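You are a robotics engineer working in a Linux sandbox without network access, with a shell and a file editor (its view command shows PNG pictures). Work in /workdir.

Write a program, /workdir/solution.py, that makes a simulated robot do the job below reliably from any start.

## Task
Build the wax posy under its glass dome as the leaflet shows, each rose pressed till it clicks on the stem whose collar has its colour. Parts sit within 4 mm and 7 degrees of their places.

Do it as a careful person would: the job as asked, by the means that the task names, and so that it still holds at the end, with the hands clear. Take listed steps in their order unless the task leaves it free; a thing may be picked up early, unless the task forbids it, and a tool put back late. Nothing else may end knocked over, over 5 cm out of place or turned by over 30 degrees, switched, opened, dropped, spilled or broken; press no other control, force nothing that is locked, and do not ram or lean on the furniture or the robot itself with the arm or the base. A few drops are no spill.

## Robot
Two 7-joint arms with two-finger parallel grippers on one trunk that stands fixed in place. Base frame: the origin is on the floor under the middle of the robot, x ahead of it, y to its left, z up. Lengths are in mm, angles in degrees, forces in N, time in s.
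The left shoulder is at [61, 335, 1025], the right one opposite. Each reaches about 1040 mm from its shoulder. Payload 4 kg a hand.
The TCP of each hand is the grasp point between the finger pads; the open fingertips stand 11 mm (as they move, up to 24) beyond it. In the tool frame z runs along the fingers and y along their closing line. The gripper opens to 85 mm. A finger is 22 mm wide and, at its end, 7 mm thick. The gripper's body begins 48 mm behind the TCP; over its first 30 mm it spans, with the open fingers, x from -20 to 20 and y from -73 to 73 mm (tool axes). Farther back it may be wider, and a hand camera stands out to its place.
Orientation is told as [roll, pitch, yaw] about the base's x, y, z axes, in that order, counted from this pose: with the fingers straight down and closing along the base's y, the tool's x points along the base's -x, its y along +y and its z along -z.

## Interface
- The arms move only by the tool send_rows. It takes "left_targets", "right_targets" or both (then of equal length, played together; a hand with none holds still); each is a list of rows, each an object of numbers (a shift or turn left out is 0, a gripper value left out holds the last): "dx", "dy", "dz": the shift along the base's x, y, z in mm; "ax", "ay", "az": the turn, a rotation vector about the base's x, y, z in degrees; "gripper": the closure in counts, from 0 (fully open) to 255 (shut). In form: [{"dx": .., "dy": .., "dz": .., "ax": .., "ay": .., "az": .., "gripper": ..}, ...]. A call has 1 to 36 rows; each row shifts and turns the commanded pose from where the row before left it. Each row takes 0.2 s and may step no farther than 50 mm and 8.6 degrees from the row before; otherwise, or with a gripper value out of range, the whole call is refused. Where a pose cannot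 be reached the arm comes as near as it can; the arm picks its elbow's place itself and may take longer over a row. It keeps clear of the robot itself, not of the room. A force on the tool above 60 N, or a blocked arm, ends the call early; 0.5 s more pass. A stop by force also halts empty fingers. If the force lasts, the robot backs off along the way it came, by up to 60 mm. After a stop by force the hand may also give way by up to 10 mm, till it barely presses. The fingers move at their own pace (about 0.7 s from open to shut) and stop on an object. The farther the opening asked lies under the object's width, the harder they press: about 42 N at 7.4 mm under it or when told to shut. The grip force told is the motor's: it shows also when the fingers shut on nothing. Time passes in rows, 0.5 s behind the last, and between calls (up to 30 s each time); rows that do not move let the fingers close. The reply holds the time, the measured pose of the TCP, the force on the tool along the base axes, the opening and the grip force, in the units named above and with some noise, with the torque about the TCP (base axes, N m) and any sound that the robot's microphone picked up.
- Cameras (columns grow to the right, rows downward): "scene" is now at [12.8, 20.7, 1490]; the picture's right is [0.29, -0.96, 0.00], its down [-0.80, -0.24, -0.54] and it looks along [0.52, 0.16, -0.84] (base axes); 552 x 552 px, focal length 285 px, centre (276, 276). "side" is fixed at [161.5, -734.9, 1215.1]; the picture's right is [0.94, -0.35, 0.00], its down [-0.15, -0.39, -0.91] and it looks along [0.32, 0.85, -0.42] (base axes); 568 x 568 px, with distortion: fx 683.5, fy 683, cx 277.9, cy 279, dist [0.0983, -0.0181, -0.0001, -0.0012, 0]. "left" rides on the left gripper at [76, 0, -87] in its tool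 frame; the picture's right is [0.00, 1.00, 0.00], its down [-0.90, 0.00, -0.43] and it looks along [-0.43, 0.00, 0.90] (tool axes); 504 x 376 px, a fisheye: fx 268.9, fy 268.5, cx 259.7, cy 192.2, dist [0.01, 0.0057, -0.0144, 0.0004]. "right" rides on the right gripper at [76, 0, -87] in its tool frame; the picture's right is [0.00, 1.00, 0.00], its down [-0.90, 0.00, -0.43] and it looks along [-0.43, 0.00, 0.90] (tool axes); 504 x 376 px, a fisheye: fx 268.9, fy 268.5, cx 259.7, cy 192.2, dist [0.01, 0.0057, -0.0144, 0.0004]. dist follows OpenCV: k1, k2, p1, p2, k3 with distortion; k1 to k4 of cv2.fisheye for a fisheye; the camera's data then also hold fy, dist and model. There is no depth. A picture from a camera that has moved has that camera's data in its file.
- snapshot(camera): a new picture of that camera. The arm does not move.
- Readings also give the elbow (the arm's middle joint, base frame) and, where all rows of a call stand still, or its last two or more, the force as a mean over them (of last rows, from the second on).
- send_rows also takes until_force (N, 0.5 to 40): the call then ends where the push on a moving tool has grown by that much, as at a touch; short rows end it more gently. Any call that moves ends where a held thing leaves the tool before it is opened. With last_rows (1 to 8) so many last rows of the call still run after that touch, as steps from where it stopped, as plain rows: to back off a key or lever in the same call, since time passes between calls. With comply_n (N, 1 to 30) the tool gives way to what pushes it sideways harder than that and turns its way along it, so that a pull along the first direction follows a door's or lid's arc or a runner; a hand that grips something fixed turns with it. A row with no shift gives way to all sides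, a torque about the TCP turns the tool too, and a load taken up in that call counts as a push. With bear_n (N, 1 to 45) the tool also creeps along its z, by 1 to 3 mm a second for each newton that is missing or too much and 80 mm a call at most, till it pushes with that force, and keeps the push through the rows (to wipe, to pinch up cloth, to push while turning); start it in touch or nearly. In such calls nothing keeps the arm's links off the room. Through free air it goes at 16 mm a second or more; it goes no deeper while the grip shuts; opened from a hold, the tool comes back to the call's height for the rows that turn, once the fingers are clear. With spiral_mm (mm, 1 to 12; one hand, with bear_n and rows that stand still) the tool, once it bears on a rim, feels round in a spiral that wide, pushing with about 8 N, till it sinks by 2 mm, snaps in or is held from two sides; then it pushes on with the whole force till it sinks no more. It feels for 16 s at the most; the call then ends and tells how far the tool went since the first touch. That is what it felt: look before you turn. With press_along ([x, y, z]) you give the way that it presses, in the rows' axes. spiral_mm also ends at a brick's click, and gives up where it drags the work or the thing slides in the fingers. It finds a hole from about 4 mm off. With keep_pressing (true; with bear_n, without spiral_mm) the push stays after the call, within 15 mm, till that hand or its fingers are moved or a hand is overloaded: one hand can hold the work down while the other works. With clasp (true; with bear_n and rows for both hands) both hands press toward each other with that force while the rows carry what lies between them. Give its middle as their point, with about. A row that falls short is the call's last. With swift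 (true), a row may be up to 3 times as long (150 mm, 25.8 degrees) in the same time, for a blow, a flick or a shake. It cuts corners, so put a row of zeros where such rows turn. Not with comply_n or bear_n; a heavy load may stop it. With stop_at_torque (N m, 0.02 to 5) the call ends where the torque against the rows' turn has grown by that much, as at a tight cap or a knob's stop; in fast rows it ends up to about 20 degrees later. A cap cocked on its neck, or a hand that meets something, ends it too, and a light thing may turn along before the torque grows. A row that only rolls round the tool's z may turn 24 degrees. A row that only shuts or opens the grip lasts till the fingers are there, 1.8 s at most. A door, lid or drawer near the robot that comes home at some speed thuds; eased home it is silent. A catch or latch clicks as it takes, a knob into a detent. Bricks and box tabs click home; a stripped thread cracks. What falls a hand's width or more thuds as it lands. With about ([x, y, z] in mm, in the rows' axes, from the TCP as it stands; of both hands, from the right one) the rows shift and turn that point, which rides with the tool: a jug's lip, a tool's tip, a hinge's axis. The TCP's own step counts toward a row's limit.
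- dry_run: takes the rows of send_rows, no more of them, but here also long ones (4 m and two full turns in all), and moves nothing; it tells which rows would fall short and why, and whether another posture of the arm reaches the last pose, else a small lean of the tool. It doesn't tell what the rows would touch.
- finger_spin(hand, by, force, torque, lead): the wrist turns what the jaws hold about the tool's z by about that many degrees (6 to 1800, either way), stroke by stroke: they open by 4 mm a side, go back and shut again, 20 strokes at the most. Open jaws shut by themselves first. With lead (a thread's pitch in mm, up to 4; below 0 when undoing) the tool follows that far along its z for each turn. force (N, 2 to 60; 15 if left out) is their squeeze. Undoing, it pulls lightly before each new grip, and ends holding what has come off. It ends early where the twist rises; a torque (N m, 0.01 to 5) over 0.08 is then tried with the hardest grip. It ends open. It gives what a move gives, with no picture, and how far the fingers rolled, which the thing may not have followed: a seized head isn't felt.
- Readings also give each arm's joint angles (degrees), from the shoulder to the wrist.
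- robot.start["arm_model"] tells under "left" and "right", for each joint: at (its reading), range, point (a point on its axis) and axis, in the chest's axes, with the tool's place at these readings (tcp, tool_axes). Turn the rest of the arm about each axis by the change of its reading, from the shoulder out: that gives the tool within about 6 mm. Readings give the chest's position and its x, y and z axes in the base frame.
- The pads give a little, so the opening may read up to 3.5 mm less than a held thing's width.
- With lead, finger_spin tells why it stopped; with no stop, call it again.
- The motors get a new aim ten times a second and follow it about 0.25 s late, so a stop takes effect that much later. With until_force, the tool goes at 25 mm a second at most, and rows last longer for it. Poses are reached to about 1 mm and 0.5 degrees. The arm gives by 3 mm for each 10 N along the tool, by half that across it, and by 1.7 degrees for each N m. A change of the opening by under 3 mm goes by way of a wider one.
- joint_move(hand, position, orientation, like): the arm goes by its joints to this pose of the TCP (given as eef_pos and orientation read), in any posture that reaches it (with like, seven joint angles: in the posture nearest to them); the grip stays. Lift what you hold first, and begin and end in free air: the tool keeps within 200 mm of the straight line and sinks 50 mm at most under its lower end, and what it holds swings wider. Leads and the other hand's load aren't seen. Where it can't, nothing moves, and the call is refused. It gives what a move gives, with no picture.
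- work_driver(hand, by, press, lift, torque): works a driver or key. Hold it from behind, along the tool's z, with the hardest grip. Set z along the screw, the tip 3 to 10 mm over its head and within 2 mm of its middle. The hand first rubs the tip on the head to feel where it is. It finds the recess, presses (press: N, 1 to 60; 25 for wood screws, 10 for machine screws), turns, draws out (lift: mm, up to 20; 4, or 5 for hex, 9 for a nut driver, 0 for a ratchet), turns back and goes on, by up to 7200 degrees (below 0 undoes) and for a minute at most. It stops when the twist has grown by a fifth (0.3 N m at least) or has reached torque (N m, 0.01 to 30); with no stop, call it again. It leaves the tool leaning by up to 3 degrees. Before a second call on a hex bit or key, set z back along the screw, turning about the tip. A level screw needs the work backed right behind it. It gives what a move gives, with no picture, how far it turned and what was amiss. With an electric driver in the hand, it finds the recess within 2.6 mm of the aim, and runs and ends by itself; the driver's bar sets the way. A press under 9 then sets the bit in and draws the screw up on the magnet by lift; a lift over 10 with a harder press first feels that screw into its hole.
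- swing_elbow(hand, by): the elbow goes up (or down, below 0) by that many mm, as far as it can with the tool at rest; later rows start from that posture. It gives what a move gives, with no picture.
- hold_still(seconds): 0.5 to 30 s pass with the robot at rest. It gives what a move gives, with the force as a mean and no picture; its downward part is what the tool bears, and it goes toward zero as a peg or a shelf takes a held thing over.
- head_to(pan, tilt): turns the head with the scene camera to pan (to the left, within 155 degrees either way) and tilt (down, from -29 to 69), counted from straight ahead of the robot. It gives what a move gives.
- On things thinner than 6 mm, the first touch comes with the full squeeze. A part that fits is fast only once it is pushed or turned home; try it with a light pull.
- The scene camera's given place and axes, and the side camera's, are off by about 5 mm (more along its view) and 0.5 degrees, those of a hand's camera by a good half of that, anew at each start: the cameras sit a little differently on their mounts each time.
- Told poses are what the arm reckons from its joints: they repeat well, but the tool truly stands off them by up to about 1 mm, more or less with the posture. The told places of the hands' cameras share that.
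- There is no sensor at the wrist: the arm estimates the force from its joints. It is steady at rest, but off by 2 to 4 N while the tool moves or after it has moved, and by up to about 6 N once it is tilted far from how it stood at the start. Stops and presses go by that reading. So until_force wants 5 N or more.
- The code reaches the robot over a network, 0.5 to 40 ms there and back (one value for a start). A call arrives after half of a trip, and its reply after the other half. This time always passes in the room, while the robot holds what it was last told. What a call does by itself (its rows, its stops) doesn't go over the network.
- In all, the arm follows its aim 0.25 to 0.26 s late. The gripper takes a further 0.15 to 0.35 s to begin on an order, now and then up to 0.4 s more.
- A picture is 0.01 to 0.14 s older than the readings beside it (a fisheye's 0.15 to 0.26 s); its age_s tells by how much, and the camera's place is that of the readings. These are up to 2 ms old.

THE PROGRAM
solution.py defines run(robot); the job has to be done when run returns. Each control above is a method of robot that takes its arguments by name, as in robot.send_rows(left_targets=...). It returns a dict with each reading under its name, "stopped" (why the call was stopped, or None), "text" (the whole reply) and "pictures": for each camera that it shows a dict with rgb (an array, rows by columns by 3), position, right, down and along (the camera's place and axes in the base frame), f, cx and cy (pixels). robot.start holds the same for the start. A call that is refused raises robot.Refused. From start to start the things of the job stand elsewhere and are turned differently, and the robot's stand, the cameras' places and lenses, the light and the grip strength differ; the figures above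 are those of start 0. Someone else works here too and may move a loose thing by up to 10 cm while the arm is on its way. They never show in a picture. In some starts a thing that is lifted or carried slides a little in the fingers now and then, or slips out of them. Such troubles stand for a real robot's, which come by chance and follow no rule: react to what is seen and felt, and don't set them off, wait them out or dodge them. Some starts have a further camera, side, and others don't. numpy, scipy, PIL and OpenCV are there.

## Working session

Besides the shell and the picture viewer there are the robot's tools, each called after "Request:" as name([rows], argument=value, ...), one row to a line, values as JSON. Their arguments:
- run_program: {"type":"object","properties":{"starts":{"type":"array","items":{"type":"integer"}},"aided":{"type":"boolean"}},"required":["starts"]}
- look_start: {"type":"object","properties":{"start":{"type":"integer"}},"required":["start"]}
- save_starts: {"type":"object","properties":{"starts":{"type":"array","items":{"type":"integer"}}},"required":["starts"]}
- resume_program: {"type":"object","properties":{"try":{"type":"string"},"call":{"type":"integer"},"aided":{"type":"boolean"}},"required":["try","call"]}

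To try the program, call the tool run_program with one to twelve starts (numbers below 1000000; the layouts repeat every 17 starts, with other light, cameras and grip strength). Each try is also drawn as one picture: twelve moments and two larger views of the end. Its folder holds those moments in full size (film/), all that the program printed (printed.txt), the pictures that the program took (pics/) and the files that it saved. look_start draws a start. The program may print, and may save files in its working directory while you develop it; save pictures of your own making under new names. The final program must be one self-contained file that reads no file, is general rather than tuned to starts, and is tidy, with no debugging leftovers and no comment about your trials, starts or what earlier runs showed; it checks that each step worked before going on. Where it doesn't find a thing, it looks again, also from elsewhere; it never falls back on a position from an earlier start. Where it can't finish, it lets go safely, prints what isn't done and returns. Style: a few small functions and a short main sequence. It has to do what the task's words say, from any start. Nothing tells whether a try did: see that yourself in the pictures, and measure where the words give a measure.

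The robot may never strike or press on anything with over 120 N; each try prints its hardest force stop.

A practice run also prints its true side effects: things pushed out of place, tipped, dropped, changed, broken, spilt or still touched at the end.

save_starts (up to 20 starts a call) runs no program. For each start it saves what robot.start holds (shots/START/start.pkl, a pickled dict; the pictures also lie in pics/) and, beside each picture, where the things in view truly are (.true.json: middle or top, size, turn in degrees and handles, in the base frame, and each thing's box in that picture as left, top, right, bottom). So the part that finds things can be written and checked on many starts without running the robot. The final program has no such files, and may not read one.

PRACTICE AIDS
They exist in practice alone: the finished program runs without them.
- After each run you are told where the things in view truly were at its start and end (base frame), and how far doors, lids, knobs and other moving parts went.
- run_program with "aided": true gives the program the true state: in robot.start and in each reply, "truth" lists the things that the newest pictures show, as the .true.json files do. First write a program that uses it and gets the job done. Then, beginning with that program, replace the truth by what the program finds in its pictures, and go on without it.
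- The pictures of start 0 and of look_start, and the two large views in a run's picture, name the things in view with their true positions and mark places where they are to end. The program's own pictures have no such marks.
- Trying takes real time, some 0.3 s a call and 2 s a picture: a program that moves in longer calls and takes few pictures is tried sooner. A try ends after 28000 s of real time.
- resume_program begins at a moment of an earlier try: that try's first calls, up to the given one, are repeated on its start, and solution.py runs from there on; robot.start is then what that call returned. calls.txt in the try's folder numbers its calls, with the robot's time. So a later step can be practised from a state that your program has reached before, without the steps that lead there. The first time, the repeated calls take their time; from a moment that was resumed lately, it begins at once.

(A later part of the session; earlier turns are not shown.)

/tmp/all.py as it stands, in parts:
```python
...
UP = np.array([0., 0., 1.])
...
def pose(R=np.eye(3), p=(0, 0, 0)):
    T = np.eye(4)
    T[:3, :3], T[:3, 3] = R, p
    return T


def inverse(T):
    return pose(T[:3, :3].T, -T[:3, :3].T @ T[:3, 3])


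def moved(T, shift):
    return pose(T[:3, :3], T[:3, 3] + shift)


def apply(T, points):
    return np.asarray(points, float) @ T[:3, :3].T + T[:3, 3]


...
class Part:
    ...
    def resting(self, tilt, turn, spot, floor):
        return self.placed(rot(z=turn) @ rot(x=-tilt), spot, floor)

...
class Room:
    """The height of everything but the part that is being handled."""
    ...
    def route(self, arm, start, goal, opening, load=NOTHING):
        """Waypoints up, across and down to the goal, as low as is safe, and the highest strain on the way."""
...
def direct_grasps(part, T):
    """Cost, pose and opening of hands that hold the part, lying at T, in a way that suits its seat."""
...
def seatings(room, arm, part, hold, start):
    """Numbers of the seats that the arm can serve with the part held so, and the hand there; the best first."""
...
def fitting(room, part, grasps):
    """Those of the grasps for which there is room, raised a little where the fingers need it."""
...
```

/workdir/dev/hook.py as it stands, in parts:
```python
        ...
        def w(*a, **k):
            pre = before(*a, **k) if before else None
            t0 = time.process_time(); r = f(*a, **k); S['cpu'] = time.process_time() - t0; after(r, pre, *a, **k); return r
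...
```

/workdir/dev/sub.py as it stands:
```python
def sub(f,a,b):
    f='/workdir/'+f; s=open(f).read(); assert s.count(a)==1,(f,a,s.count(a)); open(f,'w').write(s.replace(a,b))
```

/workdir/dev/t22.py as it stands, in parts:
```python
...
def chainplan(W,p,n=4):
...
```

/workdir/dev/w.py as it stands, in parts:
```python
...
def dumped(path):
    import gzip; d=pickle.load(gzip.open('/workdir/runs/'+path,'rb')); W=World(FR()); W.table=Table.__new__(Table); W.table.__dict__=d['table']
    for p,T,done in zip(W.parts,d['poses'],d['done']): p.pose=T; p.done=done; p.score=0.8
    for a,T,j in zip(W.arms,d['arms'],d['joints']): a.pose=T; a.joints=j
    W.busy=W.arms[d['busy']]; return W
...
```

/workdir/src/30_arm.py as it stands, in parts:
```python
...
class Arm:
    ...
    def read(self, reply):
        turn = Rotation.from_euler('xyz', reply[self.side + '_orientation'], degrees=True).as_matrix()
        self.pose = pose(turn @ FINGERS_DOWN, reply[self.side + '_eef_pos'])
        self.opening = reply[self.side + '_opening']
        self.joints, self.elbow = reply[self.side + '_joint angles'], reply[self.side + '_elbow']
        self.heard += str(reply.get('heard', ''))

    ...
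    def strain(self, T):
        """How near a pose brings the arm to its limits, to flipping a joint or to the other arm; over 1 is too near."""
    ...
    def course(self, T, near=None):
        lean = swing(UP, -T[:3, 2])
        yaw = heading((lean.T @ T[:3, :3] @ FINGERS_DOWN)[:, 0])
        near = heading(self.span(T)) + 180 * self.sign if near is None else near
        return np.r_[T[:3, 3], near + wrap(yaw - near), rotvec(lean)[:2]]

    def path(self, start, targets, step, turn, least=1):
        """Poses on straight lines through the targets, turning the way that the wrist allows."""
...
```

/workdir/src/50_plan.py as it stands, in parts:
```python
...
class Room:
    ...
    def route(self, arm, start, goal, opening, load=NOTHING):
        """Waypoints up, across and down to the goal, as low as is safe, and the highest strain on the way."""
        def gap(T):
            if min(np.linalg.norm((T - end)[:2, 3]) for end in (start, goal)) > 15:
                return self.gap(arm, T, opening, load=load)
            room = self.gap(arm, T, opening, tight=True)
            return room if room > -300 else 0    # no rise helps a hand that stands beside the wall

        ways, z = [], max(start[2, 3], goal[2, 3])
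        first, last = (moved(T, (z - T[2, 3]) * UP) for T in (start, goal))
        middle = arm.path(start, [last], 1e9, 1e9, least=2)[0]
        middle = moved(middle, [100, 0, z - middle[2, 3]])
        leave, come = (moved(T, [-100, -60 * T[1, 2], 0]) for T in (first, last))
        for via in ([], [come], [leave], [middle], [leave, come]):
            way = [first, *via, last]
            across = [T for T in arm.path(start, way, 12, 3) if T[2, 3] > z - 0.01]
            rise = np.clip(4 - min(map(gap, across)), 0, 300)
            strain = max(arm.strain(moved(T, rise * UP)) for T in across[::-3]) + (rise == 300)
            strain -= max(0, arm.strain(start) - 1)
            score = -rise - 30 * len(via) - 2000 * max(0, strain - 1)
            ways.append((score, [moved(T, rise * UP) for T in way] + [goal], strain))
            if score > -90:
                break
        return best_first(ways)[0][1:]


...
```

```bash
cd /workdir; cat src/60_job.py; cat dev/hook.py
```

```text
# ---------------------------------------------------------------- looking round

class World:
    def __init__(self, robot):
        self.arms = [Arm(robot, 'left'), Arm(robot, 'right')]
        self.busy = self.table = None
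        self.base, leaves = Base(), []
        self.holder = holder = Holder(self.base)
        leaves += [Leaf(holder, leaves) for _ in SLOTS]
        stems = [Stem(holder, colour) for colour in STEMS]
        self.steps = [[holder], leaves, *([part] for part in stems + [*map(Rose, stems, STEMS), Dome(self.base)])]
        self.parts = [self.base] + sum(self.steps, [])


def travel(world, arm, goal):
    load = apply(arm.hold, arm.part.corners) if arm.part else NOTHING
    way, _ = Room(world, arm.part).route(arm, arm.pose, goal, arm.opening, load)
    arm.go(*way, step=25 if arm.part else 40)
    arm.raise_elbow()


def use(world, arm):
    """Clears the air over the table for this arm, or of both arms."""
    if world.busy:
        world.busy.unwind()
    if world.busy not in (None, arm):
        travel(world, world.busy, world.busy.parking)
    world.busy = arm


def look_from(world, arm, spot, pitch=0, opening=85):
    """A picture from over the table, with the camera as nearly on the robot's side as the wrist allows."""
    use(world, arm)
    yaw = heading(arm.span(pose(hand_turn(0, pitch), spot))) + 25 * arm.sign
    travel(world, arm, Room(world).spacious(arm, pose(hand_turn(yaw if yaw * arm.sign > 0 else 0, pitch), spot)))
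    arm.grip(opening)
    return arm.look()


def find_base(world):
    for y in (50, 250, -100):
        views = [look_from(world, world.arms[0], [350, y, 1050], -10)]
        found = best_first(match for height in range(640, 860, 20)
                           for match in recognise(world.base, views, height, lambda spots: spots[:, 0] < 800, Base.rests))
        if found and found[0].score > world.base.least:
            world.base.pose, world.base.done = found[0].pose, True
            return
    if not world.base.done:
        raise Mishap('the base is nowhere to be seen')


def sweep(world, back):
    """Pictures of the whole kit from both hands, with the fingers opened differently in each."""
    views = []
    for arm, offsets in zip(world.arms, ((325, 275, 155, 105), (25, -25, -125, -175, -275, -325))):
        for i, (offset, opening) in enumerate(zip(offsets, (85, 60, 40, 25, 10, 85))):
            steep = i % 4 in (0, 3)
            spot = world.base.pose[:3, 3] + [-back - 20 * steep, offset, 260]
            views.append(look_from(world, arm, spot, 0 if steep else -20, opening))
    return views


def all_rests(world, part):
    """Every way in which the part may lie, also in or on its seat."""
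    seats = part.places()[:1] if part.support.done else []
    return part.rests + part.odd_rests + [(0, seat[2, 3] + up - world.table.height) for seat in seats for up in (0, 8)]


def find(world, part, views, rests, near=lambda spots: True):
    """Notes where the views show the part, leaving out the places of the other parts of its colour."""
    def allowed(spots):
        free = world.table.holds(spots) & near(spots)
        for other in world.parts:
            if other.pose is not None and other.colour == part.colour and other.width >= part.width:
                free &= np.linalg.norm(spots - apply(other.pose, other.mark), axis=1) > 20
        return free

    part.pose = None
    for match in recognise(part, views, world.table.height, allowed, rests):
        if match.score > part.least and allowed(apply(match.pose, [part.mark]))[0]:
            part.score, part.pose = match.score, match.pose
            part.doubtful = not match.usual or match.score < part.sure
            return True
    return False


def survey(world):
    """Finds every loose part; looks again from other places while one is missing."""
    if not world.holder.done:
        find_base(world)
    loose, views = [part for part in world.parts[1:] if not part.done], []
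    for back in (50, 130, 10):
        views += sweep(world, back)
        if world.table is None:
            for arm in world.arms:
                calibrate(arm, [view for view in views if view.arm is arm])
        if not world.holder.done:
            for reach in (16, 8):
                world.base.pose = fit(BASE_SHAPE, world.base.pose, views, [9, 9, 9, 0, 0, 0], reach=reach)[0]
        world.table = Table(views, world.base.pose)
        for part in loose:
            part.pose = None
        for part in loose:
            find(world, part, views, part.rests) or find(world, part, views, all_rests(world, part))
        world.table.add_strangers(world.parts)
        if all(part.pose is not None for part in loose):
            return


def inspect(world, part):
    """Looks for the part from three sides, close over the place where it was last seen."""
    mark = apply(part.pose, part.mark)
    arm = min(world.arms, key=lambda arm: abs(arm.shoulder[1] - mark[1]) - 200 * (arm is world.busy))
    views = [look_from(world, arm, np.maximum(mark + offset, [290, -999, 0]))
             for offset in ([-30, 65, 105], [-90, 0, 105], [-30, -65, 105])]
    for reach in (25, 150):
        if find(world, part, views, all_rests(world, part), lambda spots: np.linalg.norm(spots - mark, axis=1) < reach):
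            part.doubtful, part.done = False, part.support.done and part.is_seated()
            return


# ---------------------------------------------------------------- taking a part

def choose(world, parts):
    """The best way to take one of these parts that the arm can really go."""
    for direct in (True, False):
        ways = merge(*(plans(world, part, direct) for part in parts), key=lambda way: way[0].cost)
        for plan, waypoints in islice(ways, 25):
            use(world, plan.arm)
            if plan.arm.reaches(waypoints):
                return plan
    raise Mishap(f'there is no way to take the {parts[0].name}')


def still_there(part, view):
    """Measures the part once more, unless the hand hides it; tells whether it lies as it was thought to."""
    if view.sees(apply(part.pose, part.corners)).mean() < 0.5:
        return True
    score, T, _ = settle(part, part.pose, [view])
    if score > 0.55 * part.score:
        part.pose = T
    return part.pose is T


def take(world, plan):
    """Looks at the part twice on the way down and grips it; tells whether it is held."""
    arm, part = plan.arm, plan.part
    local, part.doubtful = inverse(part.pose) @ plan.hand, True
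    arm.grip(min(arm.opening, plan.opening))
    travel(world, arm, moved(plan.hand, 70 * UP))
    arm.grip(plan.opening)
    for height in (35, 0):
        if not still_there(part, arm.look()):
            return False
        if np.linalg.norm((part.pose @ local - plan.hand)[:3, 3]) > 5:
            part.doubtful = False
            return False
        if arm.touch(moved(part.pose @ local, height * UP)) > 4:
            arm.rise(70)
            return False
    hold = inverse(arm.pose) @ part.pose
    arm.grip(0)
    if abs(arm.opening - part.width) < 3.5 or not plan.direct and arm.opening > 3:
        arm.part, arm.hold, arm.held_at, part.pose = part, hold, arm.opening, None
    else:
        let_go(arm, plan.opening, 70)
    return arm.part is part


def let_go(arm, opening, rise):
    arm.part = None
    arm.grip(opening)
    arm.rise(rise)


# ---------------------------------------------------------------- putting it in its seat

PROBES = ((0, 0), (0, 0), (2, 0), (-2, 0), (0, 2), (0, -2), (3.5, 0), (-3.5, 0))


def measure_hold(arm, view):
    """Corrects how the part sits between the fingers, where it may have slid or turned."""
    part = arm.part
    pivot = pose(p=apply(arm.hold, part.grip))
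    step = 260 / np.linalg.norm(part.corners - part.grip, axis=1).max()
    fits = []
    for n in range(-4, 5):
        guess = pivot @ pose(rot(y=n * step)) @ inverse(pivot) @ arm.hold
        T, share = fit(part.held_shape, guess, [view], part.slack, pivot, in_hand=True)
        fits.append((share - 0.015 * abs(n), T))
    share, T = best_first(fits)[0]
    if share > 0.45:
        arm.hold = T


def has_slid(arm, view):
    part = arm.part
    grip = apply(arm.hold, part.grip)
    T, share = fit(part.seated_shape, arm.hold, [view], part.slack, pose(p=grip), in_hand=True)
    return share > 0.3 and np.linalg.norm(apply(T, part.grip) - grip) > 2


def aim(arm, number):
    """Measures the hold from high up, against the table, and the seat from close by; returns the hand's goal."""
    part = arm.part
    for height in part.hovers:
        for _ in range(3):
            arm.go(moved(part.seats()[number] @ inverse(arm.hold), height * UP), step=20)
            view, before = arm.look(), arm.hold
            if not part.support.refresh([view]):
                raise Mishap(f'the {part.support.name} is not where it was')
            if height == part.hovers[0]:
                measure_hold(arm, view)
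            if angle(before[:3, 2], arm.hold[:3, 2]) < 3:
                break
    return part.seats()[number] @ inverse(arm.hold)


def feel_down(arm, part, hand):
    """Lowers the hand in small steps until it is held up or the part clicks; returns how far over its goal it stays."""
    arm.heard, level = '', arm.pose[2, 3]
    while level > hand[2, 3] - part.press and arm.pose[2, 3] - level < part.give and 'snap' not in arm.heard:
        arm.send([{'dz': -2.5}])
        level -= 2.5
    reached = arm.pose[2, 3]
    arm.send([{'dz': 0.8 * max(0, reached - level)}])
    return reached - hand[2, 3]


def insert(arm, hand):
    """Tells whether the part went home. A rose that is on its stem but has not clicked is let settle and pressed again."""
    part = arm.part
    arm.go(moved(hand, (part.depth + 9) * UP), moved(hand, (part.depth + 3) * UP), step=20)
    entered = feel_down(arm, part, hand) < part.depth - 4.5
    for _ in range(2):
        if entered and part.press and 'snap' not in arm.heard:
            arm.grip(part.width + 9)
            arm.go(moved(hand, 2 * UP))
            arm.grip(0)
            feel_down(arm, part, hand)
    if part.press:
        return 'snap' in arm.heard
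    return entered and not (isinstance(part, Stem) and has_slid(arm, arm.look()))


def put(world, arm):
    """Carries the held part to its seat, sets it in and checks that it stands there."""
    use(world, arm)
    part, room = arm.part, Room(world)
    for _, number, hand in seatings(room, arm, part, arm.hold, arm.pose)[:6]:
        way, _ = room.route(arm, arm.pose, moved(hand, part.hovers[0] * UP), arm.opening, apply(arm.hold, part.corners))
        if arm.reaches(way + [hand]):
            break
    else:
        raise Mishap(f'the {part.name} cannot be brought to its seat')
    travel(world, arm, way[-1])
    for probe in PROBES:
        hand = aim(arm, number)
        if insert(arm, moved(hand, rot(z=heading(hand[:3, 0])) @ [*probe, 0])):
            break
        arm.rise(part.depth + 10)
    else:
        raise Mishap(f'the {part.name} does not go in')
    part.pose = part.seats()[number]
    let_go(arm, part.width + 9, 40)
    views = [arm.look()]
    part.done = part.refresh(views) and presence(part, part.pose, views) > 0.3 and part.is_seated()
    if not part.done:
        raise Mishap(f'the {part.name} is not in its seat')


def lay_down(world, arm):
    """Lays the held part on a free spot of the table."""
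    use(world, arm)
    part, room = arm.part, Room(world)
    for hand in islice(lay_downs(room, arm, part, arm.hold, arm.opening, arm.pose[:3, 3], urgent=True), 30):
        way, strain = room.route(arm, arm.pose, moved(hand, 25 * UP), arm.opening, apply(arm.hold, part.corners))
        if strain < 1.1 and arm.reaches(way + [hand]):
            travel(world, arm, way[-1])
            feel_down(arm, part, moved(hand, part.press * UP))
            break
    part.pose = arm.pose @ arm.hold
    part.laid_at.append(apply(part.pose, part.mark))
    let_go(arm, arm.opening + 12, 70)


# ---------------------------------------------------------------- the job

def recover(world):
    """Frees the hand after a mishap and looks round again."""
    arm = world.busy
    if arm.part and arm.opening > arm.held_at - 5:
        lay_down(world, arm)
    else:
        let_go(arm, arm.opening + 5, 40)
    survey(world)


def install_one(world, parts):
    for part in parts:
        if part.pose is not None and (part.doubtful or part.is_seated()):
            inspect(world, part)
        if part.done:
            return
    found = [part for part in parts if part.pose is not None]
    if not found:
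        raise Mishap(f'the {parts[0].name} is not found')
    plan = choose(world, found)
    if take(world, plan):
        (put if plan.direct else lay_down)(world, plan.arm)
    else:
        plan.part.failures.append(plan.hand)


def install(world, parts):
    """Brings these parts to their seats, starting over after each mishap; tells whether all are there."""
    confused = False
    for _ in range(10 * len(parts)):
        try:
            if confused:
                recover(world)
            confused = False
            install_one(world, [part for part in parts if not part.done])
        except Mishap as mishap:
            print(f'Starting over, as {mishap}.')
            confused = True
        if all(part.done for part in parts):
            return True
    return False


def run(robot):
    world = World(robot)
    try:
        for arm in (*world.arms, None):
            use(world, arm)
        survey(world)
        all(install(world, parts) for parts in world.steps)
        use(world, None)
    except Mishap as mishap:
        print(f'Giving up, as {mishap}.')
    missing = [part.name for part in world.parts[1:] if not part.done]
    print('Not done: ' + ', '.join(missing) if missing else 'The posy stands under its dome.')


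# ======================================================== development hooks
import pickle, sys, time, traceback, inspect as inspect_
MAX_MISHAPS, MAX_T, STOP_AT = 4, 1800, None
_run = run
def run(robot):
    LOG, F, S = [], open('trace.txt', 'w'), dict(t=0., truth=[], W=None, n=0)
    np.set_printoptions(suppress=True, linewidth=220, precision=1)
    G = globals()
    def note(*a): print('%6.1f' % S['t'], *a, file=F, flush=True)
    def six(T): return np.r_[T[:3, 3], rotvec(T[:3, :3])]
    def where(): return '<'.join([f.function for f in inspect_.stack(0)[2:9] if f.function not in ('w', 'run', '<genexpr>', '<lambda>')][:3])
    NAMES = {'base': 'walnut base', 'holder': 'green stem holder', 'leaf': 'wax leaf', 'dome': 'glass dome', 'yellow stem': 'short stem', 'red stem': 'medium stem', 'pink stem': 'long stem', 'white stem': 'tall stem', **{c + ' rose': c + ' wax rose' for c in STEMS}}
    def err(part, T):
        if T is None: return 'None'
        c = apply(T, (0, 6, 24) if part.name == 'leaf' else (0, 0, part.corners[:, 2].max() / 2))
        s = 'at %s tilt %.0f' % (c, angle(T[:3, 2], UP)) + (' yaw %.0f' % heading(T[:3, 0]) if part.name in ('leaf', 'holder') else '')
        tr = [t for t in S['truth'] if t['name'] == NAMES[part.name]]
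        if tr:
            t = min(tr, key=lambda t: np.linalg.norm(c - t['centre'])); s += ' ERR %s true tilt %s yaw %s' % (c - t['centre'], t['tilt'], t['yaw'])
        return s
    class Spy:
        Refused, start = robot.Refused, robot.start
        def __getattr__(self, name):
            def call(**k):
                if S['t'] > MAX_T or S['n'] > MAX_MISHAPS: raise KeyboardInterrupt
                try: r = getattr(robot, name)(**k)
                except robot.Refused as e: note('   REFUSED', name, str(e)[:400], str(k)[:200]); raise
                if name == 'joint_move': note('   joint_move', r['text'][:200].replace('\n', ' | '))
                S['t'] = r.get('clock', S['t'])
                if r.get('truth') is not None and name == 'snapshot': S['truth'] = r['truth']
                if name == 'snapshot': S['pic'] = r['pictures'][k['camera']]
                if name == 'dry_run' and 'every row is in reach' not in r['text']: note('   dry', r['text'][:300].replace('\n', ' | '))
                if name == 'send_rows':
                    x = {a: b for a, b in r.items() if not a.startswith(('left_', 'right_', 'chest', 'head', 'stops so far', 'left joints', 'right joints')) and a not in ('clock', 'text', 'pictures', 'truth') and b}
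                    if x: note('   reply', str(x)[:400])
                    S['last'] = r
                    for a, b in k.items():
                        if a.endswith('_targets') and b == [{'dz': -2.5}]: S.setdefault('z', []).append((r[a[:-7] + 'eef_pos'][2], r[a[:-7] + 'ft_force'][2]))
                if name == 'swing_elbow': note('   elbow', round(k['by']))
                return r
            return call
    def wrap_(owner, name, after, before=None):
        f = getattr(owner, name) if owner else G[name]
        def w(*a, **k):
            pre = before(*a, **k) if before else None
            t0 = time.process_time(); r = f(*a, **k); S['cpu'] = time.process_time() - t0; after(r, pre, *a, **k); return r
        setattr(owner, name, w) if owner else G.__setitem__(name, w)
    def looked(v, pre, arm):
        v.n = len(LOG); W = S['W']
        LOG.append(dict(tag=where(), cam=arm.side, pic=S['pic'], pose=arm.pose, opening=arm.opening, truth=S['truth'], mount=arm.mount, t=S['t'], table=arm.table_colour,
                        part=arm.part and W.parts.index(arm.part), hold=arm.hold, poses=[p.pose for p in W.parts], done=[p.done for p in W.parts]))
        if 'sweep' not in where() or arm.joints[1] < 5: note('  look', v.n, where(), arm.course(arm.pose), 'j', np.int32(arm.joints))
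    wrap_(Arm, 'look', looked)
    wrap_(World, '__init__', lambda r, p, w, *a: S.__setitem__('W', w))
    def surveyed(r, p, W):
        S['truth'] = [t for l in LOG[-10:] for t in l['truth']]
        note('SURVEY table %.1f' % W.table.height, 'mounts', [six(a.mount) for a in W.arms], 'cpu %.0f' % S['cpu'])
        for q in W.parts:
            if not q.done: note('    ', q.name, '%.2f' % q.score, 'ODD' if q.doubtful else '', err(q, q.pose))
    wrap_(None, 'survey', surveyed)
    def dump(W, parts):
        S['k'] = S.get('k', 0) + 1
        import gzip
        pickle.dump(dict(table=W.table.__dict__, poses=[p.pose for p in W.parts], done=[p.done for p in W.parts], arms=[a.pose for a in W.arms], joints=[a.joints for a in W.arms], busy=W.arms.index(W.busy), truth=S['truth']), gzip.open('choose%d.pkl' % S['k'], 'wb', 1))
        if parts[0].name == STOP_AT: raise KeyboardInterrupt
    wrap_(None, 'choose', lambda *a: None, dump)
    wrap_(None, 'choose', lambda p, _, W, parts: note('PLAN', S['k'], p.part.name, p.arm.side, 'direct' if p.direct else 'ROUGH', 'cost %.1f' % p.cost, p.arm.course(p.hand), 'open %.0f' % p.opening, 'lean %.0f' % angle(-p.hand[:3, 2], p.part.pose[:3, 2]), 'cpu %.1f' % S['cpu']))
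    wrap_(None, 'settle', lambda r, p, *a, **k: S.__setitem__('score', r[0]))
    wrap_(None, 'still_there', lambda r, pre, part, view: note('  still', r, 'score %.2f/%.2f' % (S['score'], part.score), 'moved', apply(part.pose, part.mark) - apply(pre, part.mark), err(part, part.pose)), lambda part, view: part.pose)
    wrap_(None, 'inspect', lambda r, pre, W, part: note('INSPECT', part.name, 'score %.2f' % part.score, err(part, part.pose), 'cpu %.0f' % S['cpu']))
    wrap_(None, 'has_slid', lambda r, pre, arm, view: note('  slid', r, 'share %.2f' % S['shares'][-1], apply(S['T'], arm.part.grip) - apply(arm.hold, arm.part.grip), rotvec(S['T'][:3, :3] @ arm.hold[:3, :3].T), err(arm.part, view.hand @ arm.hold)))
    wrap_(None, 'take', lambda r, p, W, plan: note('  take', r, 'opening', plan.arm.opening, 'F', S['last'].get(plan.arm.side + '_ft_force')))
    def fitted_(r, p, *a, **k): S.setdefault('shares', []).append(r[1]); S['shares'] = S['shares'][-9:]; S['T'] = r[0]
    wrap_(None, 'fit', fitted_)
    wrap_(None, 'measure_hold', lambda r, pre, arm, view: note('  hold', 'share %.2f' % max(S['shares']), 'moved', apply(arm.hold, arm.part.grip) - apply(pre, arm.part.grip), rotvec(arm.hold[:3, :3] @ pre[:3, :3].T), err(arm.part, view.hand @ arm.hold)), lambda arm, view: arm.hold)
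    wrap_(Part, 'refresh', lambda r, pre, part, views: note('  refresh', part.name, 'share %.2f' % S['shares'][-1], 'presence %.2f' % presence(part, part.pose, views), 'moved', part.pose[:3, 3] - pre[:3, 3], err(part, part.pose)), lambda part, views: part.pose)
    wrap_(None, 'feel_down', lambda r, pre, arm, part, hand: note('  feel left %.1f of %d' % (r, part.depth), 'xy', arm.pose[:2, 3] - hand[:2, 3], arm.heard, 'steps', -np.diff([pre] + [z for z, f in S['z']]), 'Fz', np.int32([f for z, f in S['z']][-3:])), lambda arm, *a: S.__setitem__('z', []) or arm.pose[2, 3])
    wrap_(Arm, 'touch', lambda r, pre, arm, T: r > 1.5 and note('  touch left %.1f' % r))
    wrap_(None, 'lay_down', lambda r, pre, W, arm: note('  laid down', arm.course(arm.pose)))
    wrap_(Mishap, '__init__', lambda r, p, e, text: S.__setitem__('n', S['n'] + 1) or note('MISHAP', text, where(), S['W'].busy and (S['W'].busy.course(S['W'].busy.pose), np.int32(S['W'].busy.joints))))
    try:
        _run(Spy())
    except KeyboardInterrupt:
        print('ABORTED')
    except Exception:
        note(traceback.format_exc()); print(traceback.format_exc()[-600:])
    finally:
        print('t=%.0f' % S['t']); pickle.dump(LOG, open('log.pkl', 'wb'))
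```

```bash
cd /workdir; cat dev/t22.py dev/w.py dev/cases.py dev/h.py dev/sum.sh dev/tr.sh dev/build.sh; cat /tmp/a.py
```

```text
exec(open('/workdir/dev/cases.py').read())
def chainplan(W,p,n=4):
    for k in range(n):
        t0=time.time(); got=None
        for direct in (True,False):
            got=next(plans(W,p,direct),None)
            if got: break
        if not got: print('  none'); return
        pl,way=got; hold=inverse(pl.hand)@p.pose; T=way[-1]@hold
        print('  ',pl.arm.side,'direct' if direct else 'rough','%.1f'%pl.cost,pl.arm.course(pl.hand).round(),'open %.0f'%pl.opening,'->',pl.arm.course(way[-1]).round(),'tilt %.0f y.z %.2f'%(angle(T[:3,2],UP),T[2,1]),'%.1fs'%(time.time()-t0),flush=True)
        if direct: return
        W.busy=pl.arm; pl.arm.pose=moved(way[-1],70*UP)
        tilt=87 if 'stem' in p.name else 73 if T[2,1]<0 else -115
        p.pose=p.resting(tilt,heading(T[:3,2])-90 if 'stem' in p.name else heading(T[:3,0]),apply(T,p.mark),W.table.height)
if __name__=='__main__':
    W=dumped('017_start7/choose11.pkl'); print('stem7'); chainplan(W,W.parts[6])
    for name,W,p in cases(): print(name); chainplan(W,p)
# rebuilds the World of a run as it was just before look number i (or after the last look, with i=None)
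exec(open('/workdir/dev/t10.py').read().split("def world_of")[0])
def rebuild(run,i,busy=None):
    L=log(run); W=World(FR()); last=max(k for k in range(i+1) if 'sweep' in L[k]['tag']); first=last
    while 'sweep' in L[first-1]['tag']: first-=1
    first=max(first,last-9); f='/tmp/tab_%s_%d.pkl'%(run,last)
    nxt=L[min(i+1,len(L)-1)]
    for p,T,d in zip(W.parts,nxt['poses'],nxt['done']): p.pose=T; p.done=d; p.score=0.8
    if not os.path.exists(f):
        t=Table([view(run,k) for k in range(first,last+1)],W.base.pose)
        ref=next((l['poses'] for l in L[last+1:] if 'sweep' not in l['tag']),nxt['poses'])
        t.add_strangers([types.SimpleNamespace(pose=T,corners=p.corners) for p,T in zip(W.parts,ref)]); pickle.dump(t.__dict__,open(f,'wb'))
    W.table=Table.__new__(Table); W.table.__dict__=pickle.load(open(f,'rb'))
    W.busy=W.arms[L[i]['cam']=='right']; W.busy.pose=L[i]['pose']; W.busy.opening=L[i]['opening']
    return W
def dumped(path):
    import gzip; d=pickle.load(gzip.open('/workdir/runs/'+path,'rb')); W=World(FR()); W.table=Table.__new__(Table); W.table.__dict__=d['table']
    for p,T,done in zip(W.parts,d['poses'],d['done']): p.pose=T; p.done=done; p.score=0.8
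    for a,T,j in zip(W.arms,d['arms'],d['joints']): a.pose=T; a.joints=j
    W.busy=W.arms[d['busy']]; return W
def why(W,p,direct,n=5):
    room=Room(W,p); t0=time.time()
    G=sorted(direct_grasps(p,p.pose) if direct else rough_grasps(p),key=itemgetter(0))
    F=sorted(fitting(W,room,p,G),key=itemgetter(0))
    R=[(hand,o,a) for c,hand,o in G for a in W.arms if a.strain(hand)<1]
    print(p.name,'direct' if direct else 'rough',len(G),'reach',len(R),'fit',len(F),'best gap %.1f'%max([-99]+[room.gap(a,h,o,min(o-7,p.width)) for h,o,a in R]),'%.1fs'%(time.time()-t0))
    for cost,arm,hand,o in F[:n]:
        hold=inverse(hand)@p.pose; t0=time.time()
        goals=[g for *_,g in seatings(room,arm,p,hold,hand)] if direct else list(islice(lay_downs(W,room,arm,p,hold,hand),2))
        there,s=room.route(arm,arm.pose,moved(hand,70*UP),o)
        on=[room.route(arm,hand,moved(g,45*UP),p.width,apply(hold,p.corners)) for g in goals[:2]]
        print('   ',arm.side,'%.1f'%cost,arm.course(hand).round(),'there z %.0f s %.2f'%(there[-2][2,3],s),'goals',len(goals),['z %.0f s %.2f'%(w[-2][2,3],s) for w,s in on],'%.1fs'%(time.time()-t0))
def relief_pic(W,centre,half=50,size=300,without=None):
    i,j=cells(np.asarray(centre,float)); R=np.pad(Room(W,without).relief,half,mode='edge')[i:i+2*half,j:j+2*half]
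    return np.ascontiguousarray(cv2.resize(cv2.applyColorMap(np.uint8(np.clip((R-740)*4,0,255)),cv2.COLORMAP_JET)[::-1,::-1,::-1],(size,size),interpolation=cv2.INTER_NEAREST))
exec(open('/workdir/dev/w.py').read())
exec('def world_of'+open('/workdir/dev/t10.py').read().split("def world_of")[1].split("if __name__")[0])
def cases():
    for name,xy in (('3',(810,-286)),('4',(648,-267)),('6',(509,-108)),('7',(514,-75)),('8',(618,-95)),('9',(651,-100)),('9',(657,-46)),('9',(623,-220)),('13',(515,-128))):
        if name=='4': W=world_of(4); h=W.parts[1]; h.pose=h.seats()[0]; h.done=True
        else: W=dumped('016_start%s/choose2.pkl'%name)
        if name=='7':
            for q,T in zip(W.parts[2:5],log('016_start7')[12]['poses'][2:5]): q.pose=T
        yield name,W,min(W.parts[2:5],key=lambda p:np.linalg.norm(apply(p.pose,p.mark)[:2]-xy))
    W=rebuild('015_start0',84); p=W.parts[6]; p.pose=log('015_start0')[86]['poses'][6]; yield 'stem',W,p
    W=rebuild('015_start5',70); yield 'back',W,[q for q in W.parts[2:5] if not q.done][0]
"offline harness: loads src/*.py (without the main part) and logged pictures"
import glob,pickle,sys,time,types,os
os.chdir('/workdir'); sys.path.insert(0,'/workdir/dev')
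_src=''.join(open(f).read() for f in sorted(glob.glob('/workdir/src/*.py')))
open('/tmp/all.py','w').write(_src)
exec(compile(_src,'/tmp/all.py','exec'))
from geo import save,gam,scatter
np.set_printoptions(suppress=True,linewidth=200,precision=2)
class FakeArm:
    def __init__(s,side): s.side=side; s.mount=np.eye(4); s.table_colour=None; s.sign=1 if side=='left' else -1; s.shoulder=np.array([61.,335*s.sign,1025]); s.held=None
def load(run,tags=None,arms=None):
    L=pickle.load(open(f'/workdir/runs/{run}/log.pkl','rb')); arms=arms or {s:FakeArm(s) for s in ('left','right')}; V=[]
    for i,l in enumerate(L):
        if 'pic' not in l: continue
        A=arms[l['cam']]
        if 'read' in l:
            r=l['read']; s=l['cam']; A.pose=pose(Rotation.from_euler('xyz',r[s+'_orientation'],degrees=True).as_matrix()@FINGERS_DOWN,r[s+'_eef_pos']); A.opening=r[s+'_opening']
        else: A.pose=l['pose']; A.opening=l['opening']
        if tags and l['tag'] not in tags and A.table_colour is not None: continue
        v=View(A,l['pic']); v.tag=l['tag']; v.truth=l.get('truth') or []; v.i=i; v.run=run; v.log=l
        if not tags or l['tag'] in tags: V.append(v)
    return V
SURVEYS=[f'011_start{i}' for i in range(9)]+[f'012_start{i}' for i in (9,10,11,12,13,14,15,16,20,27)]
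def truths(V):
    "all things seen in any of the views"
    out=[]
    for v in V:
        for t in v.truth:
            if not any(t['name']==o['name'] and np.linalg.norm(np.subtract(t['centre'],o['centre']))<8 for o in out): out.append(t)
    return out
def draw(view,items,half=60,S=5,centre=None,g=0.7,edges=True):
    "items: (shape, world pose); zoomed crop with outline points (red) and found edges (cyan)"
    if centre is None:
        sh,T=items[0]; sh=sh(view) if callable(sh) else sh; centre=apply(T,np.vstack([p.corners for p in sh])).mean(0)
    u,v=view.pixels(centre).round().astype(int); x0,y0=u-half,v-half
    im=cv2.warpAffine(gam(view.rgb,g),np.array([[S,0,-x0*S+(S-1)/2],[0,S,-y0*S+(S-1)/2]],float),(int(2*half*S),int(2*half*S)),flags=cv2.INTER_CUBIC)
    for sh,T in items:
        for piece,pts,nrm in outline(view,sh(view) if callable(sh) else sh,T):
            colour=piece.colour
            px=view.pixels(apply(T,pts)); off,w=find_edges(view,colour,px,nrm,3)
            for p,n,o,k in zip(px,nrm,off,w):
                q=(p-[x0,y0])*S+(S-1)/2; cv2.circle(im,tuple((q*16).astype(int)),16,(255,0,0),-1,cv2.LINE_AA,4)
                if k>0 and edges: q=q+o*n*S; cv2.circle(im,tuple((q*16).astype(int)),14,(0,255,255),-1,cv2.LINE_AA,4)
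    return np.ascontiguousarray(im[::-1,::-1])
def text(im,t): cv2.putText(im,str(t),(5,16),0,0.5,(255,255,0)); return im
PAINT=dict(table=(40,60,160),white=(255,255,255),green=(0,110,0),leaf=(80,255,80),yellow=(255,255,0),wood=(230,170,110),walnut=(120,60,20),pink=(255,120,200),red=(255,0,0))
def paint(v):
    im=np.zeros(v.rgb.shape,np.uint8)
    for k,c in PAINT.items(): im[v.masks[k]>0]=c
    return np.ascontiguousarray(im[::-1,::-1])
def six(T): return np.r_[T[:3,3],rotvec(T[:3,:3])]
def tune(make,x0,cases,sd,rounds=4,reach=8,verbose=True):
    "make(x)->shape; cases: dicts(views,guess,spread,in_hand); finds the dimensions x that fit all cases"
    x=np.array(x0,float); x0=x.copy(); sd=np.broadcast_to(np.array(sd,float),x.shape)+1e-5; n=len(x)
    def dist(view,corners,T,px):
        P=view.pixels(apply(T,corners)); o=cv2.convexHull(P.astype(np.float32),returnPoints=False)[:,0]; P=P[np.r_[o,o[0]]]
        d=np.diff(P,axis=0); ok=np.linalg.norm(d,axis=1)>1e-6; N=unit(d[:,::-1]*[1,-1])[ok]; return (px@N.T-(P[:-1][ok]*N).sum(1)).max(1)
    for it in range(rounds):
        H=np.diag(sd**-2); g=-(x-x0)/sd**2; allr=[]; qs=[]
        for c in cases:
            sh=make(x); T,q=fit(sh,c['guess'],c['views'],c['spread'],reach=reach,in_hand=c.get('in_hand',False)); c['T']=T; c['q']=q; qs.append(q)
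            J=[];R=[];Wt=[]
            for v in c['views']:
                F=v.hand if c.get('in_hand') else np.eye(4); get=lambda x:(lambda s:s(v) if callable(s) else s)(make(x))
                S0=get(x); Sx=[get(x+0.01*e) for e in np.eye(n)]
                for piece,pts,nrm in outline(v,S0,F@T):
                    colour=piece.colour; k=[p is piece for p in S0].index(True)
                    px=v.pixels(apply(F@T,pts)); off,w=find_edges(v,colour,px,nrm,3); e=px+off[:,None]*nrm
                    r=dist(v,S0[k][1],F@T,e)
                    J.append(np.array([r-dist(v,s[k][1],F@T,e) for s in Sx]+[r-dist(v,S0[k][1],F@nudged(T,0.01*d),e) for d in np.eye(6)]).T*100); R.append(r); Wt.append(w)
            if not J: continue
            J,R,Wt=map(np.concatenate,(J,R,Wt)); allr.append(R[Wt>0]); Wt=Wt/(1+(R/(1.5 if it<rounds-2 else 0.8))**2)**2
            A=J.T*Wt@J; b=J.T@(Wt*R); sp=np.array(c['spread'],float)+1e-4
            A[n:,n:]+=np.diag(sp**-2); b[n:]-=six(inverse(c['guess'])@T)/sp**2; K=A[:n,n:]@np.linalg.inv(A[n:,n:])
            H=H+A[:n,:n]-K@A[n:,:n]; g=g+b[:n]-K@b[n:]
        x=x+np.linalg.solve(H,g); r=np.concatenate(allr)
        if verbose: print('x',x.round(2).tolist(),'mad',np.median(abs(r)).round(3),'q',np.mean(qs).round(2),flush=True)
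    if verbose: print('sd',np.sqrt(np.diag(np.linalg.inv(H))).round(2))
    return x
def nudged(T,change): return T@pose(rot(*change[3:]),change[:3])
def calib(V,n=99):
    out={}
    for A in {v.arm for v in V}:
        W=[v for v in V if v.arm is A and v.tag not in ('start',) and not any(k in v.tag for k in ('held','over','in','own')) or v.arm is A and v.tag=='fing'][:n]
        if not W: continue
        T,q=max((fit(pad_shape,pose(p=g),W[:2],[3,3,3,.3,.3,.3],reach=8,in_hand=True) for g in ([0,0,0],[3,0,3],[-3,0,-3],[0,3,0],[0,-3,0])),key=lambda r:r[1])
        A.mount=inverse(T)@A.mount
        T,q=fit(pad_shape,np.eye(4),W,[1,1,1,.3,.3,.3],reach=3,in_hand=True); A.mount=inverse(T)@A.mount; out[A.side]=q
    return out

class FakeWorld:
    def __init__(s):
        s.arms=[FakeArm('left'),FakeArm('right')]; s.busy=None; s.table=None
        s.base, leaves = Base(), []
        holder = Holder(s.base)
        leaves += [Leaf(holder, leaves) for _ in SLOTS]
        stems = [Stem(holder, colour) for colour in STEMS]
        s.parts=[s.base,holder,*leaves,*stems,*map(Rose, stems, STEMS), Dome(s.base)]
_LOGS={}
def log(run):
    if run not in _LOGS:
        if len(_LOGS)>1: _LOGS.clear()
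        _LOGS[run]=pickle.load(open(f'/workdir/runs/{run}/log.pkl','rb'))
    return _LOGS[run]
def view(run,i):
    "look number i of a run of the whole program, with the mount as it was calibrated"
    L=log(run); l=L[i]; A=FakeArm(l['cam']); last=[m for m in L[i:i+12] if m['cam']==l['cam']][-1] if i<12 else l
    A.mount=last['mount'] if i>=12 else [m for m in L if m['cam']==l['cam']][-1]['mount']; A.table_colour=l['table']; A.pose=l['pose']; A.opening=l['opening']
    v=View(A,l['pic']); v.log=l; v.truth=l['truth']; v.i=i; v.tag=l['tag']; return v
def world_at(run,i):
    W=FakeWorld(); l=log(run)[i]
    for p,T,d in zip(W.parts,l['poses'],l['done']): p.pose=T; p.done=d
    return W
def whole(v,items=(),S=2,g=0.7):
    im=cv2.resize(gam(v.rgb,g),None,fx=S,fy=S,interpolation=cv2.INTER_CUBIC)
    for sh,T in items:
        for piece,pts,nrm in outline(v,sh(v) if callable(sh) else sh,T):
            for p in v.pixels(apply(T,pts)): cv2.circle(im,tuple(((p*S+(S-1)/2)*16).astype(int)),12,(255,0,0),-1,cv2.LINE_AA,4)
    return text(np.ascontiguousarray(im[::-1,::-1]),f'{v.i} {v.tag}')
#!/bin/sh
# dev/sum.sh run... : only what is out of the ordinary
for r in "$@"; do echo "== $r"; python3 - $r <<'P'
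import sys,re
out=[]; 
for l in open('/workdir/runs/%s/trace.txt'%sys.argv[1]):
    l=re.sub(r' +',' ',l.strip()).replace('[ ','[').replace('array','').replace('true tilt','tt').replace(', dtype=int32','')
    m=re.search(r'feel left (\S+) of (\d+)',l)
    odd=any(k in l for k in('MISHAP','ROUGH','take False','still False','slid True','REFUSED','joint_move','Traceback','Error')) or 'None' in l and 'reply' not in l and 'at' not in l.split()
    if m and (float(m[1])>int(m[2])-4.5 and 'snap' not in l or m[2]=='8' and 'snap' not in l): odd=True
    if odd: out.append(l[:150])
print('\n'.join(out))
P
done
#!/bin/sh
# dev/tr.sh run from to : compact trace
awk -v a=${2:-0} -v b=${3:-99999} '$1+0>=a && $1+0<=b' runs/$1/trace.txt | grep -vE "^ *[0-9.]+      [a-z]+ .*(at|None)|SURVEY|elbow" | grep -vE "${4:-NOTHING}" | sed -E 's/ +/ /g; s/\[ /[/g; s/array//g; s/, dtype=int32//; s/<install[_a-z<>]*//; s/true tilt/tt/' | cut -c1-${W:-170}
cd /workdir; cat src/*.py > solution.py; [ "$1" = final ] || cat dev/hook.py >> solution.py; python3 -m py_compile solution.py && wc -l solution.py
exec(open('/workdir/dev/t22.py').read().split("if __name__")[0])
W=dumped('018_start7/choose5.pkl'); 
for p in W.parts[2:5]:
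    if not p.done: print(p.pose[:3,3]); chainplan(W,p)
```

```bash
cd /workdir; cat > /tmp/a.py <<'E'
exec(open('/workdir/dev/t22.py').read().split("if __name__")[0])
W=dumped('018_start7/choose5.pkl'); 
def explain(W,p):
    room=Room(W,p)
    G=sorted(direct_grasps(p,p.pose),key=itemgetter(0)); F=sorted(fitting(room,p,G),key=itemgetter(0))
    print('grasps',len(G),'fit',len(F))
    for cost,arm,hand,o in F[:12]:
        hold=inverse(hand)@p.pose
        goals=[g for *_,g in seatings(room,arm,p,hold,hand)]
        there,s=room.route(arm,arm.pose,moved(hand,70*UP),o)
        on=[room.route(arm,hand,moved(g,45*UP),o-7,apply(hold,p.corners)) for g in goals[:2]]
        print('   ',arm.side,'%.1f'%cost,arm.course(hand).round(),'strain %.2f'%arm.strain(hand),'there z %.0f s %.2f'%(there[-2][2,3],s),'goals',len(goals),['z %.0f s %.2f'%(w[-2][2,3],s) for w,s in on])
for p in W.parts[2:5]:
    print(p.done,p.pose[:3,3])
for p in W.parts[2:5]:
    if not p.done: print(p.pose[:3,3]); chainplan(W,p,2); explain(W,p)
E
python3 /tmp/a.py
```

```text
False [367.31 164.06 742.56]
True [467.37  71.42 764.07]
False [515.05 -99.55 762.98]
[367.31 164.06 742.56]
   left rough 2.1 [339. 181. 768. 150.   8.  13.] open 36 -> [339. 180. 769. 181.  -0.  15.] tilt 73 y.z -0.96 10.3s
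   left rough 1.2 [339. 180. 768. 180.   0.  15.] open 36 -> [339. 180. 769. 180.   0.  15.] tilt 73 y.z -0.96 10.2s
grasps 20 fit 20
    right 4.8 [ 326.  180.  763. -180.   -0.  -45.] strain 0.89 there z 999 s 1.11 goals 1 ['z 860 s 0.89']
    right 5.2 [ 328.  180.  764. -180.   -0.  -37.] strain 0.83 there z 999 s 1.05 goals 0 []
    right 5.4 [ 329.  180.  766. -180.   -0.  -45.] strain 0.88 there z 999 s 1.10 goals 1 ['z 857 s 0.90']
    right 6.0 [ 332.  180.  767. -180.   -0.  -37.] strain 0.82 there z 999 s 1.04 goals 0 []
    right 6.6 [ 330.  180.  766. -180.    0.  -29.] strain 0.70 there z 999 s 0.99 goals 0 []
    right 7.3 [ 325.  180.  762. -180.   -0.  -53.] strain 0.84 there z 999 s 1.17 goals 1 ['z 861 s 0.90']
    right 7.5 [ 327.  180.  764. -180.   -0.  -53.] strain 0.85 there z 999 s 1.16 goals 1 ['z 859 s 0.90']
    right 7.5 [ 334.  180.  768. -180.    0.  -29.] strain 0.68 there z 999 s 0.98 goals 0 []
    right 8.0 [ 326.  180.  764. -180.   -0.  -45.] strain 0.89 there z 999 s 1.11 goals 1 ['z 860 s 0.89']
    right 8.2 [ 328.  180.  765. -180.   -0.  -37.] strain 0.83 there z 999 s 1.05 goals 0 []
    right 8.3 [ 326.  180.  763. -180.   -0.  -59.] strain 0.76 there z 999 s 1.21 goals 1 ['z 860 s 0.94']
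    right 8.4 [ 329.  180.  766. -180.   -0.  -45.] strain 0.88 there z 999 s 1.10 goals 1 ['z 857 s 0.90']
[515.05 -99.55 762.98]
   left rough 25.1 [516. -86. 778.  75. -29.   8.] open 30 -> [376. 433. 775.  67. -34.  26.] tilt 115 y.z 0.91 10.6s
   left rough 17.9 [370. 414. 763. 270.  60.  -0.] open 27 -> [370. 415. 788.  90.  60.   0.] tilt 125 y.z -0.82 8.7s
grasps 20 fit 4
    left 6.4 [370. 456. 768.  90. -29.  -0.] strain 0.80 there z 858 s 0.80 goals 1 ['z 922 s 0.87']
    left 8.4 [370. 460. 766.  90. -29.  -0.] strain 0.80 there z 858 s 0.80 goals 1 ['z 923 s 0.87']
    left 9.4 [370. 456. 768.  90. -29.  -0.] strain 0.80 there z 858 s 0.80 goals 1 ['z 923 s 0.87']
    left 11.4 [370. 460. 766.  90. -29.  -0.] strain 0.80 there z 858 s 0.80 goals 1 ['z 923 s 0.87']
```

```bash
cd /workdir; python3 - <<'E'
exec(open('/workdir/dev/sub.py').read())
sub('src/50_plan.py','''        for via in ([], [come], [leave], [middle], [leave, come]):
            way = [first, *via, last]
            across = [T for T in arm.path(start, way, 12, 3) if T[2, 3] > z - 0.01]
''','''        for way in ([first, last], [first, goal], [first, come, last], [first, leave, last], [first, middle, last],
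                    [first, leave, come, last]):
            across = [T for T in arm.path(start, way, 12, 3) if T[2, 3] > way[-1][2, 3] - 0.01]
''')
sub('src/50_plan.py','score = -rise - 30 * len(via) - 2000 * max(0, strain - 1)','score = -rise - 30 * (len(way) - 2) - 2000 * max(0, strain - 1)')
E
python3 /tmp/a.py 2>&1 | grep -v "^    right\|^    left"; ls runs/018_start7 | head -30; ls runs/018_start7/film
```

```text
False [367.31 164.06 742.56]
True [467.37  71.42 764.07]
False [515.05 -99.55 762.98]
[367.31 164.06 742.56]
   left rough 2.1 [339. 181. 768. 150.   8.  13.] open 36 -> [339. 180. 769. 181.  -0.  15.] tilt 73 y.z -0.96 7.3s
   left rough 1.2 [339. 180. 768. 180.   0.  15.] open 36 -> [339. 180. 769. 180.   0.  15.] tilt 73 y.z -0.96 8.0s
grasps 20 fit 20
[515.05 -99.55 762.98]
   left rough 25.1 [516. -86. 778.  75. -29.   8.] open 30 -> [376. 433. 775.  67. -34.  26.] tilt 115 y.z 0.91 8.3s
   left rough 17.9 [370. 414. 763. 270.  60.  -0.] open 27 -> [370. 415. 788.  90.  60.   0.] tilt 125 y.z -0.82 6.8s
grasps 20 fit 4
calls.txt
choose1.pkl
choose10.pkl
choose11.pkl
choose12.pkl
choose13.pkl
choose14.pkl
choose15.pkl
choose16.pkl
choose17.pkl
choose18.pkl
choose19.pkl
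choose2.pkl
choose20.pkl
choose21.pkl
choose3.pkl
choose4.pkl
choose5.pkl
choose6.pkl
choose7.pkl
choose8.pkl
choose9.pkl
film
film.png
log.pkl
pics
printed.txt
solution.py
trace.txt
00_0s.png
01_45s.png
02_101s.png
03_158s.png
04_275s.png
05_435s.png
06_606s.png
07_843s.png
08_1038s.png
09_1278s.png
10_1505s.png
11_1801s.png
```

Request:
look_start(start=7)

```text
clock: 0.0
left_eef_pos: [491.8, 232.4, 1053.3]
left_orientation: [0.0, 0.0, 0.2]
left_ft_force: [0.0, 0.0, 0.0]
left_wrist_torque: [0.0, 0.0, 0.0]
left_opening: 85.2
left_finger_force: 0.0
left_joint angles: [-8.8, 21.7, -31.7, 81.7, 11.4, 79.8, 156.8]
left_elbow: [208.9, 359.9, 1417.1]
right_eef_pos: [492.8, -230.3, 1042.8]
right_orientation: [-0.1, -0.1, 0.1]
right_ft_force: [0.0, 0.0, 0.0]
right_wrist_torque: [0.0, 0.0, 0.0]
right_opening: 85.2
right_finger_force: 0.0
right_joint angles: [-25.8, 32.6, -66.1, 82.4, 29.9, 84.0, 140.2]
right_elbow: [255.9, -435.0, 1382.1]
chest position: [-0.0, 0.1, 1024.7]
chest axes: [[1.0, 0.0004, 0.0], [-0.0004, 1.0, 0.0], [0.0, 0.0, 1.0]]
head pan, tilt: [11.1, 62.3]
pictures: runs/019_start7/pics/000_scene.png, runs/019_start7/pics/000_right.png, runs/019_start7/pics/000_left.png, runs/019_start7/pics/000_side.png
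```

View /workdir/runs/019_start7/pics/000_right.png

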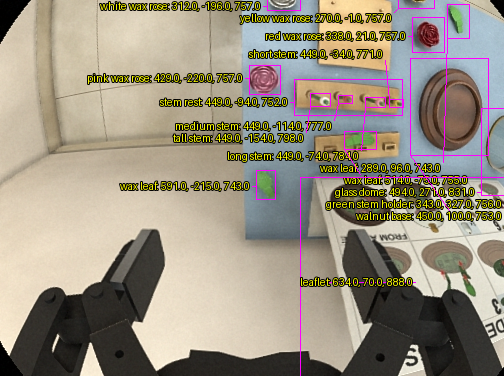

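View /workdir/runs/019_start7/pics/000_side.png

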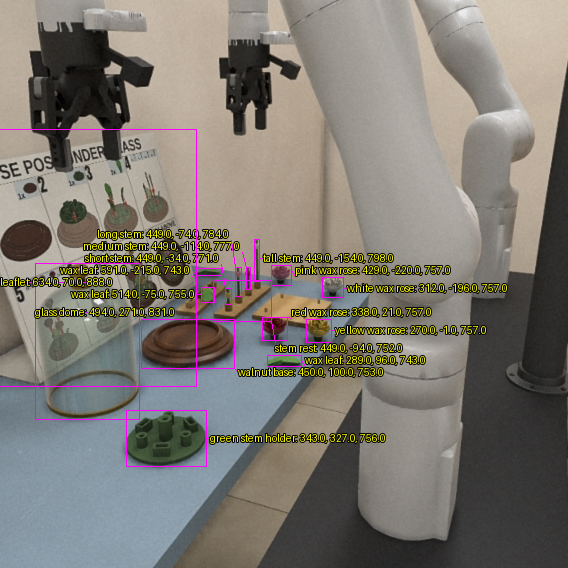

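```bash
cd /workdir; cat > /tmp/b.py <<'E'
exec(open('/workdir/dev/t22.py').read().split("if __name__")[0])
W=dumped('018_start7/choose5.pkl'); p=W.parts[2]
p.pose=p.resting(73,-90,np.array([339.,180,0]),W.table.height)
print(p.pose)
room=Room(W,p)
G=sorted(direct_grasps(p,p.pose),key=itemgetter(0)); F=sorted(fitting(room,p,G),key=itemgetter(0))
print([a.course(a.pose).round() for a in W.arms])
for cost,arm,hand,o in F[:20]:
    hold=inverse(hand)@p.pose
    goals=[g for *_,g in seatings(room,arm,p,hold,hand)]
    there,s=room.route(arm,arm.pose,moved(hand,70*UP),o)
    print('   ',arm.side,'%.1f'%cost,arm.course(hand).round(),'strain %.2f %.2f'%(arm.strain(hand),arm.strain(moved(hand,70*UP))),'there',[T[:3,3].round() for T in there],'s %.2f'%s,'goals',len(goals))
E
python3 /tmp/b.py
```

```text
[[  0.     0.29   0.96 306.56]
 [ -1.     0.     0.   180.  ]
 [  0.    -0.96   0.29 742.56]
 [  0.     0.     0.     1.  ]]
[array([311., 116., 854.,   0.,  -0.,   0.]), array([ 389., -551.,  999.,  -90.,   -0.,    0.])]
    left 10.3 [349. 180. 766.   0.  -0.  29.] strain 0.97 0.97 there [array([311., 116., 854.]), array([349., 180., 854.]), array([349., 180., 836.])] s 0.97 goals 1
    right 11.0 [349. 180. 766.  -0.  -0.  29.] strain 0.88 0.90 there [array([ 389., -551.,  999.]), array([349., 180., 836.]), array([349., 180., 836.])] s 0.90 goals 0
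    left 11.3 [345. 180. 768.   0.  -0.  29.] strain 0.97 0.97 there [array([311., 116., 854.]), array([345., 180., 854.]), array([345., 180., 838.])] s 0.97 goals 1
    right 11.9 [345. 180. 768.   0.  -0.  29.] strain 0.86 0.89 there [array([ 389., -551.,  999.]), array([345., 180., 838.]), array([345., 180., 838.])] s 0.89 goals 0
    left 13.3 [349. 180. 766.   0.  -0.  29.] strain 0.97 0.97 there [array([311., 116., 854.]), array([349., 180., 854.]), array([349., 180., 836.])] s 0.97 goals 1
    right 14.0 [349. 180. 766.  -0.  -0.  29.] strain 0.88 0.90 there [array([ 389., -551.,  999.]), array([349., 180., 836.]), array([349., 180., 836.])] s 0.90 goals 0
    left 14.3 [345. 180. 768.   0.  -0.  29.] strain 0.97 0.97 there [array([311., 116., 854.]), array([345., 180., 854.]), array([345., 180., 838.])] s 0.97 goals 1
    right 14.9 [345. 180. 768.   0.  -0.  29.] strain 0.86 0.89 there [array([ 389., -551.,  999.]), array([345., 180., 838.]), array([345., 180., 838.])] s 0.89 goals 0
```

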